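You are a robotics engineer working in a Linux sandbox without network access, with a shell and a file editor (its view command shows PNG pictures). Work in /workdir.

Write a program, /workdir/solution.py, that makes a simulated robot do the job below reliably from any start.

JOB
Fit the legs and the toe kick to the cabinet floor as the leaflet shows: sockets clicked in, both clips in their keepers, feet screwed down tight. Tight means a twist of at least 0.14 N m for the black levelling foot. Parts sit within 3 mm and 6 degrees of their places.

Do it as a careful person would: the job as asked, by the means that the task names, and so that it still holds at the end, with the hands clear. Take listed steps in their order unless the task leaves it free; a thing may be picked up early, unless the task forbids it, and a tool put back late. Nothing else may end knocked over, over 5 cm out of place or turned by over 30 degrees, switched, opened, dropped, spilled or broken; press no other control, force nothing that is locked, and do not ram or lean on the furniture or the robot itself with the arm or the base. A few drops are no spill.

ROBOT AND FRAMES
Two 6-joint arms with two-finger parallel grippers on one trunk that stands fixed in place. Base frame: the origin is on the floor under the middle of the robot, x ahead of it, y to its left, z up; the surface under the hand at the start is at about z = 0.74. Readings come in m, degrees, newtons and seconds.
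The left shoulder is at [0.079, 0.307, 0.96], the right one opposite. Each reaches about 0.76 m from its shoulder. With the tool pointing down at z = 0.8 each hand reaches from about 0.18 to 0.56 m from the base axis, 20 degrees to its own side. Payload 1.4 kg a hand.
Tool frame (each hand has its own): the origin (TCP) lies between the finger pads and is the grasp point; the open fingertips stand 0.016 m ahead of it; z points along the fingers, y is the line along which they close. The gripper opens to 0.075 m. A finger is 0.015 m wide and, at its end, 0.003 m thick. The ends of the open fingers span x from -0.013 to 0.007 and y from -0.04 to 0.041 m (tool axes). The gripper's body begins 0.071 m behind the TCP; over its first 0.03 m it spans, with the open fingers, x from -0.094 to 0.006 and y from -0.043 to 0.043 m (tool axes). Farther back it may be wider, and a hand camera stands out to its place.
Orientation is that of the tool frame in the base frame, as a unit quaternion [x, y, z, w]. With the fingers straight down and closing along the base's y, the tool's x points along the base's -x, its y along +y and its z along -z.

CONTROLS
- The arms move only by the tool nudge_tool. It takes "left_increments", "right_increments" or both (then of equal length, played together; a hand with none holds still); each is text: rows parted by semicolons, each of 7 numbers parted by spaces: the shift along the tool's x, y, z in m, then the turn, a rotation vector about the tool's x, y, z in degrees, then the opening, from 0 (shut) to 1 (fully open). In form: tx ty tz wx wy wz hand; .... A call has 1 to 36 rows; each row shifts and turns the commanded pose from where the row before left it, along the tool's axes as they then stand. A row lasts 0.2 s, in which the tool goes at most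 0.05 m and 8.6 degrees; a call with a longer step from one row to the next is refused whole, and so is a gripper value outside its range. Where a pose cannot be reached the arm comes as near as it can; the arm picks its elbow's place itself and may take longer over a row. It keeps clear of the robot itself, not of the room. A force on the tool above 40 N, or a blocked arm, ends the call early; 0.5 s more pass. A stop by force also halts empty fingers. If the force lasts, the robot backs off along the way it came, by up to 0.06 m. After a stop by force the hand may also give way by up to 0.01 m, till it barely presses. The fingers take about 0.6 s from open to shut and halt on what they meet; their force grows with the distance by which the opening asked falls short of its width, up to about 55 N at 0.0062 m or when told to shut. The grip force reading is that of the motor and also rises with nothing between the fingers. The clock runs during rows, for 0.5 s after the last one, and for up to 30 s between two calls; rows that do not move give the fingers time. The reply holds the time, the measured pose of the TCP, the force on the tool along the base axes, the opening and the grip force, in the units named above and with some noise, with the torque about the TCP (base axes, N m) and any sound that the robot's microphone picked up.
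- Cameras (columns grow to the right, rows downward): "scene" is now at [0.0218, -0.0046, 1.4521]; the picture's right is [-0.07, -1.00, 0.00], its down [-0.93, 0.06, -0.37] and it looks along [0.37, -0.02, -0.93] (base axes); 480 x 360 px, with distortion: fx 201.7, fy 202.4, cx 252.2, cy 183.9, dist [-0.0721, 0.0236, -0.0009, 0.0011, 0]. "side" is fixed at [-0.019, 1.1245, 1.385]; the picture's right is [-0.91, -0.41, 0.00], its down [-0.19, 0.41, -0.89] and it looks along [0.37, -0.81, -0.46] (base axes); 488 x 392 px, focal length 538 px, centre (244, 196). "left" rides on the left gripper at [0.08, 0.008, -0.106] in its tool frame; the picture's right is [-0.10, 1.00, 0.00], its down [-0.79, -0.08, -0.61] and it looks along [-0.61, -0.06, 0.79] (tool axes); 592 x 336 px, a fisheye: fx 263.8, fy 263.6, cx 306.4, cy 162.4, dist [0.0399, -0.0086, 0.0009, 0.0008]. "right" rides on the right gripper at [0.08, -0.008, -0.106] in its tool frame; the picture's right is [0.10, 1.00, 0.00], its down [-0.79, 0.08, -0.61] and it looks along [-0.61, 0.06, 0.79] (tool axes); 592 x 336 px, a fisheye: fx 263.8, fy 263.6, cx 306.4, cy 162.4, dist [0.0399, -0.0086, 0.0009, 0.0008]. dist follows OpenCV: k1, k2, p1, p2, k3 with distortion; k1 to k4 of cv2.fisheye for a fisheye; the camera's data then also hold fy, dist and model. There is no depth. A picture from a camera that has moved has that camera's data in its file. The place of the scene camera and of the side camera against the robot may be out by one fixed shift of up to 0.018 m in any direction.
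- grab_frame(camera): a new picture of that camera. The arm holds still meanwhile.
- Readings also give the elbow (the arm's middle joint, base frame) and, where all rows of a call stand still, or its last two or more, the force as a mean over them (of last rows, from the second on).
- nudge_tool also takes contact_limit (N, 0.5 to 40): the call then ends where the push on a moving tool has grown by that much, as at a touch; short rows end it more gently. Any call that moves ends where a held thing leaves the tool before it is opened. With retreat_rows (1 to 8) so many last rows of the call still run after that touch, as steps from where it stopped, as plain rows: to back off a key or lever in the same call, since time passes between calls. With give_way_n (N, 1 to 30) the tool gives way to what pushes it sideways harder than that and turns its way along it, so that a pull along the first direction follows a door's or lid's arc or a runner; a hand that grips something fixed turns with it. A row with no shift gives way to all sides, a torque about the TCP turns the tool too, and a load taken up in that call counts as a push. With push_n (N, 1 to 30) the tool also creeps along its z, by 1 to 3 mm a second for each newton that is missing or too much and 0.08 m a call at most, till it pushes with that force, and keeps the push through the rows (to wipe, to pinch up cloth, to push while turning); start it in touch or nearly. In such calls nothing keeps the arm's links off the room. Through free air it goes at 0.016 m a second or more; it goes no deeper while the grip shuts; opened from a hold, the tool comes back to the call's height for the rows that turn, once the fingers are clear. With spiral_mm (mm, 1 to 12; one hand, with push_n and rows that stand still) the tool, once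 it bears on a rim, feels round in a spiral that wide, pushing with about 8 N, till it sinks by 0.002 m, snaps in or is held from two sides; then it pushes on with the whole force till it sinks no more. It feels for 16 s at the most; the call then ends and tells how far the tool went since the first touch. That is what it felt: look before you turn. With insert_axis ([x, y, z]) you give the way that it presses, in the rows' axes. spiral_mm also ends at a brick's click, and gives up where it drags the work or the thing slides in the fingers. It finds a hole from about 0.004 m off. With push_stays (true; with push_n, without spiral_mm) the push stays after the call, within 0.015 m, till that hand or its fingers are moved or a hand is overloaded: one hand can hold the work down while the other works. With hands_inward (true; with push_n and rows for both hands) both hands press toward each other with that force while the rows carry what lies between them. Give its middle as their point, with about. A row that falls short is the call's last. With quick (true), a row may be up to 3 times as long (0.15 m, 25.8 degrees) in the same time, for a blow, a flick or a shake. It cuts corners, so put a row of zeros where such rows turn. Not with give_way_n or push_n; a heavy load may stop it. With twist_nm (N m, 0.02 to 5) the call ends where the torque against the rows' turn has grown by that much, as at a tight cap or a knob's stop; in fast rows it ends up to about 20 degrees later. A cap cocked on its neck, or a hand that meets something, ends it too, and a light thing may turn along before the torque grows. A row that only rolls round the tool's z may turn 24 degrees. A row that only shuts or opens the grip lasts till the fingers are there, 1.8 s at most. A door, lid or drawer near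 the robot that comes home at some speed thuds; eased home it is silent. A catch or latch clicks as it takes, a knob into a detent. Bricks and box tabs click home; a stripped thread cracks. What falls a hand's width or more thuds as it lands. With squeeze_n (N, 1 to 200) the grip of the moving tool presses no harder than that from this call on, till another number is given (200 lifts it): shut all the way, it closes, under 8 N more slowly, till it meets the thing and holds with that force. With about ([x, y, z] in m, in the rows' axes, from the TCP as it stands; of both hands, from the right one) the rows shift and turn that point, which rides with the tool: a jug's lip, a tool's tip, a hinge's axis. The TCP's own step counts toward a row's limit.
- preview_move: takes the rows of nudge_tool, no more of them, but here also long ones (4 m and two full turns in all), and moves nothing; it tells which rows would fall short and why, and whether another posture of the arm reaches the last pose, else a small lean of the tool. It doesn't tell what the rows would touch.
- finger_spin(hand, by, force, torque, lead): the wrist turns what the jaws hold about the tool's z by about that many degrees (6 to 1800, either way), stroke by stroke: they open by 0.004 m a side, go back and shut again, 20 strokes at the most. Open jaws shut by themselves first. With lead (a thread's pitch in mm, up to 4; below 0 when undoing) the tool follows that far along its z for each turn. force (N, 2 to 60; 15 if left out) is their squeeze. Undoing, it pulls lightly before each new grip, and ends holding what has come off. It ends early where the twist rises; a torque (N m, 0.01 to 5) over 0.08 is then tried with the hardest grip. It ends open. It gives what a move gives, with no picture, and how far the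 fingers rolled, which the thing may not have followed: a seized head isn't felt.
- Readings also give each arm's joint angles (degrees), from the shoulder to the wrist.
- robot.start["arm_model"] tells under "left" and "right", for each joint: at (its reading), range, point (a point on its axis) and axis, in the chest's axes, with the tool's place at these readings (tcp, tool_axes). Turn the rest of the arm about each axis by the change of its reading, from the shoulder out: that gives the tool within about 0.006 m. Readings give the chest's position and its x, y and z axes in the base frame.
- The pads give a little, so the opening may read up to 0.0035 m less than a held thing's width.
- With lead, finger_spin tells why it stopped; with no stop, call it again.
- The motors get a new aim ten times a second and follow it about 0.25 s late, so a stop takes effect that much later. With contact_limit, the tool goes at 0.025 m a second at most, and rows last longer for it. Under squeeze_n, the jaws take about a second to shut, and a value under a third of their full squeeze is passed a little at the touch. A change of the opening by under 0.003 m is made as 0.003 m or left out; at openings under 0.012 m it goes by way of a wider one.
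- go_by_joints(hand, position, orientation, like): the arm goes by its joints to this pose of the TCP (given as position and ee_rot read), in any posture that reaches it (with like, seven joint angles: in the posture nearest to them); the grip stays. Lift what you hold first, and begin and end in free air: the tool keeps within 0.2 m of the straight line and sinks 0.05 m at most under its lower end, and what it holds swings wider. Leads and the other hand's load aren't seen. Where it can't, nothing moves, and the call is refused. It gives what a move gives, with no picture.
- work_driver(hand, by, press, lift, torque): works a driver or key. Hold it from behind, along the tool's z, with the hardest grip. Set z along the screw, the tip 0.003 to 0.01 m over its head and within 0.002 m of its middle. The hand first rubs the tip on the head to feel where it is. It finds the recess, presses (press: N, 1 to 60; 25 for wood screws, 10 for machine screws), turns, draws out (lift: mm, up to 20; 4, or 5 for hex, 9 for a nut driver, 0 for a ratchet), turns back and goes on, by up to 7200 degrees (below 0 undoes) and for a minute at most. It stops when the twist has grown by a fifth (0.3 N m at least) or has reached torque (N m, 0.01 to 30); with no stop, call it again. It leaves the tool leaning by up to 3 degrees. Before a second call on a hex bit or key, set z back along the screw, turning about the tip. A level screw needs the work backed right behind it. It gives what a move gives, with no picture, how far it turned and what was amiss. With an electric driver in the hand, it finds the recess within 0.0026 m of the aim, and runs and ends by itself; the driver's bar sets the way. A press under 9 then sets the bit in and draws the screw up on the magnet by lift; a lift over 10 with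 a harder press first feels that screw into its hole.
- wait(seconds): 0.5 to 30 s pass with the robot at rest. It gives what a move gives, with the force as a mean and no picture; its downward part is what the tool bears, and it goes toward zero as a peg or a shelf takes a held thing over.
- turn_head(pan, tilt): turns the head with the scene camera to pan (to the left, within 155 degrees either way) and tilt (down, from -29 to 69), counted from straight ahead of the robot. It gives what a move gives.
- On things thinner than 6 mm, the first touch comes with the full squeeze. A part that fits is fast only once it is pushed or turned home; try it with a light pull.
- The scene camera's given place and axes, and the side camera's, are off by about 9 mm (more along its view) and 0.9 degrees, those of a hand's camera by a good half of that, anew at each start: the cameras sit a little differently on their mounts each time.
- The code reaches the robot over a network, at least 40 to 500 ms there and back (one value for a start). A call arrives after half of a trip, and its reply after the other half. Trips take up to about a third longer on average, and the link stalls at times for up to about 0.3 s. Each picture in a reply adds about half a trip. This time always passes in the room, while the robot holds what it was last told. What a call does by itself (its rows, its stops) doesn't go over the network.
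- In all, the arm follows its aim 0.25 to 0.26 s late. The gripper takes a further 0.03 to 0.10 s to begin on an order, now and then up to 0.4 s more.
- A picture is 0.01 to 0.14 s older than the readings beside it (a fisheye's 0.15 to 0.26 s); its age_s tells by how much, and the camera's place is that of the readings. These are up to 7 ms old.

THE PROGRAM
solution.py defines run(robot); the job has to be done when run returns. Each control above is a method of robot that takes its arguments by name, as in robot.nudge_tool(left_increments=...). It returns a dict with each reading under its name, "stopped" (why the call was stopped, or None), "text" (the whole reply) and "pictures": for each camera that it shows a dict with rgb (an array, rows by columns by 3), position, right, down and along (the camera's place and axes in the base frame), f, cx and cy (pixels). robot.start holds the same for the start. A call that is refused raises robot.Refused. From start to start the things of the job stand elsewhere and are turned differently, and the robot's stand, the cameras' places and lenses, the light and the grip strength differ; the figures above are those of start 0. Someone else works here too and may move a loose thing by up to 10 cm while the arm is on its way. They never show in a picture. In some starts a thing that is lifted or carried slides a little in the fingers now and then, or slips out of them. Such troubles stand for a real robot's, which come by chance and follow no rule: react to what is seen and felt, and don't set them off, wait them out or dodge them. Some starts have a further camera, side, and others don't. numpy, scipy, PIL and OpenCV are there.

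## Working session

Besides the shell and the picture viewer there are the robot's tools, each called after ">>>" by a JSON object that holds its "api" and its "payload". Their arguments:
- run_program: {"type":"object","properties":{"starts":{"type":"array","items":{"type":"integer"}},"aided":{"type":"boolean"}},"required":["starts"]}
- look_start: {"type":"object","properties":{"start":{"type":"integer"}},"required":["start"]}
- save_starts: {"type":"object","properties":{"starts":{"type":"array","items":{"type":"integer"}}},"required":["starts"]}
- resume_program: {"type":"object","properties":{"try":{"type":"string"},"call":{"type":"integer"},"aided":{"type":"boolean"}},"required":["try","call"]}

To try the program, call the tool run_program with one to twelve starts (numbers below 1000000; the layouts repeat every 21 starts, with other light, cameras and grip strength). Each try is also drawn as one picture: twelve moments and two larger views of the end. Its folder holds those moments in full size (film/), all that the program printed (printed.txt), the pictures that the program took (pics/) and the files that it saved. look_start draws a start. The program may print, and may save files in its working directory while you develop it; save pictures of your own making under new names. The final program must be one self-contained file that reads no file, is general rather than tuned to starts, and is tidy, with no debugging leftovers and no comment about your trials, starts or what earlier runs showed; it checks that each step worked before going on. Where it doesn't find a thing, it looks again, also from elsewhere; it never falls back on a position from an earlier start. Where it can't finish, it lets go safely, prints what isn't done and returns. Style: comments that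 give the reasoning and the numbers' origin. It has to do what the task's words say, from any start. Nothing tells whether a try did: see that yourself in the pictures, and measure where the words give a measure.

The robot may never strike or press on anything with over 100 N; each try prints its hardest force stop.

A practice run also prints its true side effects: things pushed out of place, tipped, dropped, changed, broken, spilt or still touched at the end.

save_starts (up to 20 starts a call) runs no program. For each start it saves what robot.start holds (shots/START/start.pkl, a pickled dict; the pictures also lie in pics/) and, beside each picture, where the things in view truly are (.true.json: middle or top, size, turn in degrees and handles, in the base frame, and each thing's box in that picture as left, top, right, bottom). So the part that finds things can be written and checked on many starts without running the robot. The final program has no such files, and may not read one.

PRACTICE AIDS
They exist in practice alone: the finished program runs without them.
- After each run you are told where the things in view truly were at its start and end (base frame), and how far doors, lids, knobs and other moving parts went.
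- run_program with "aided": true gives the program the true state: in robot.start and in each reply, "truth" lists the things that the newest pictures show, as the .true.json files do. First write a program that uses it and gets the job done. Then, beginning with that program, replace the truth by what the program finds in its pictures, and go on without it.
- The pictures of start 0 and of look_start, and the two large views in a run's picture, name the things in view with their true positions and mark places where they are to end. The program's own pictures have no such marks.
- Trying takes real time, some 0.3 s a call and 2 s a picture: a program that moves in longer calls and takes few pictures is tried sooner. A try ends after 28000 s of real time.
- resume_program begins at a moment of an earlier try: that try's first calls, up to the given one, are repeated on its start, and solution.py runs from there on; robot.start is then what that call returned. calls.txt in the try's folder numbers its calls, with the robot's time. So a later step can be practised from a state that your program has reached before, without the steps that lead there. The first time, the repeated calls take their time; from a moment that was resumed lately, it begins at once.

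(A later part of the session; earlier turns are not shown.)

View /workdir/tmp/m290.png

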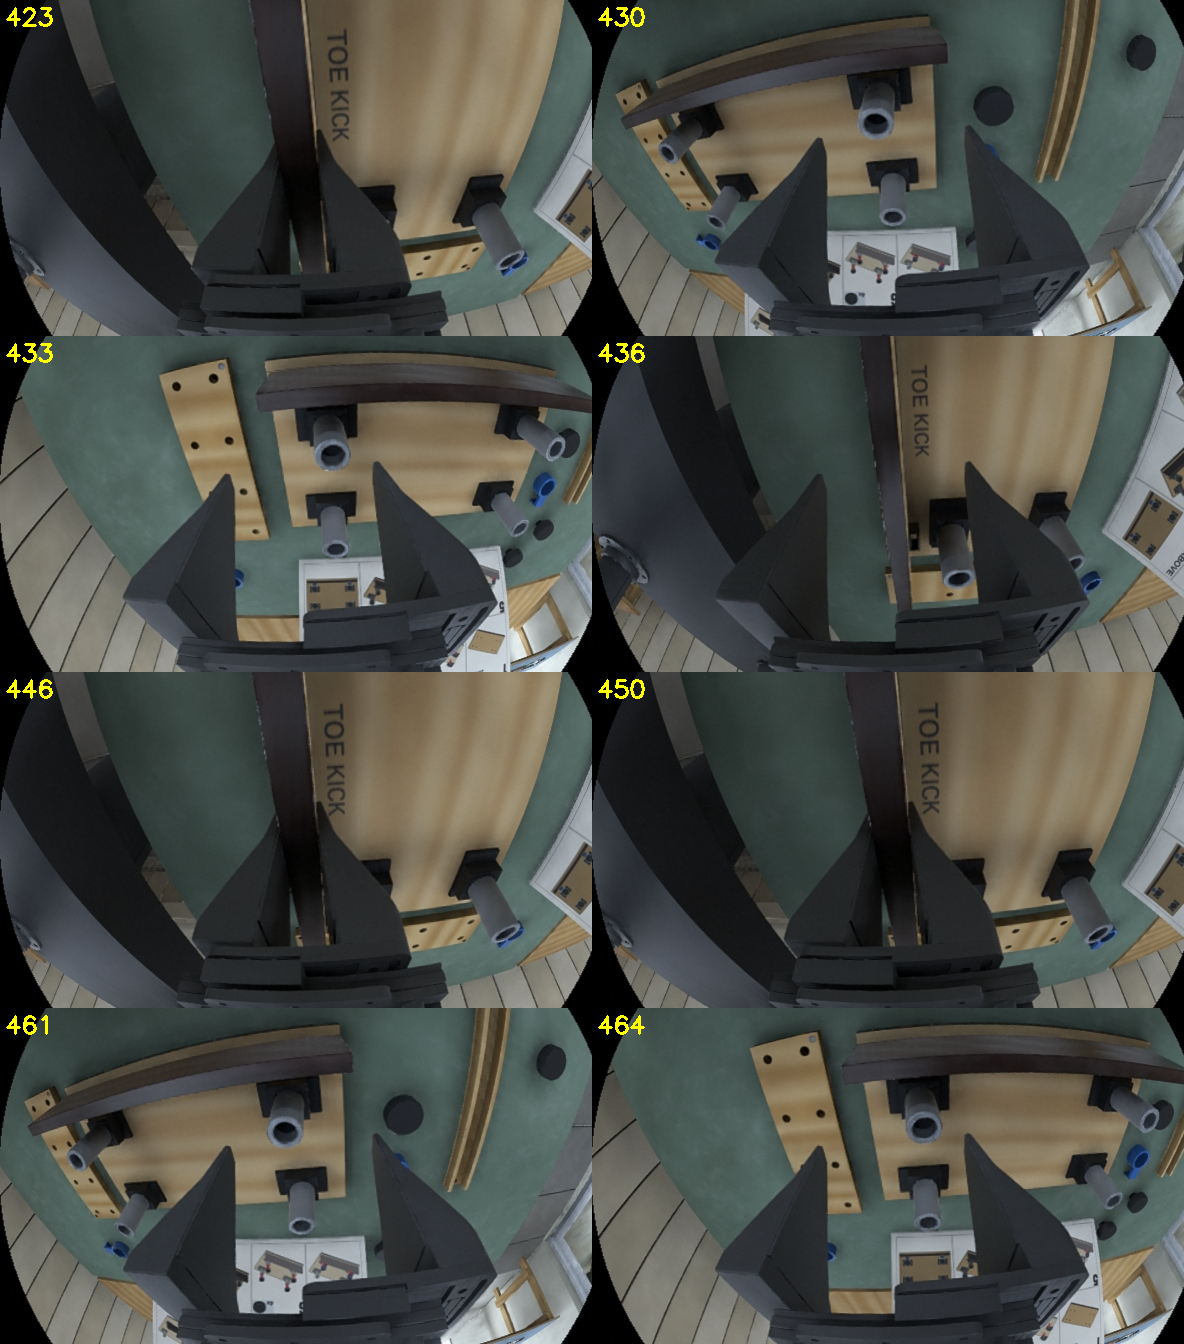

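```bash
cd /workdir && for d in runs/087_* runs/088_*; do cmp -s solution.py $d/solution.py && echo -n "same " || echo -n "DIFF:$d "; done; echo; grep -l Setback runs/08[78]_*/printed.txt | wc -l; cat runs/08[78]_*/printed.txt | sort | uniq -c
```

```text
same same same same same same same same same same same same same same same same 
7
      1 Setback: a leg is no longer where it was.
      1 Setback: as the socket sits in the fingers, it cannot be fitted.
      3 Setback: no good view of a foot.
      1 Setback: the fingers closed to 0.000 m on the clip.
      2 Setback: the fingers closed to 0.000 m on the foot.
      1 Setback: the fingers closed to 0.000 m on the socket.
      1 Setback: the foot slipped out of the fingers.
      1 Setback: the left hand has met something.
      1 Setback: the leg is not in the fingers as it should be.
      1 Setback: the leg slipped out of the fingers.
      2 Setback: the socket slipped out of the fingers.
      6 Setback: the toe kick does not come to stand in its place.
      1 Setback: the toe kick slipped out of the fingers.
```

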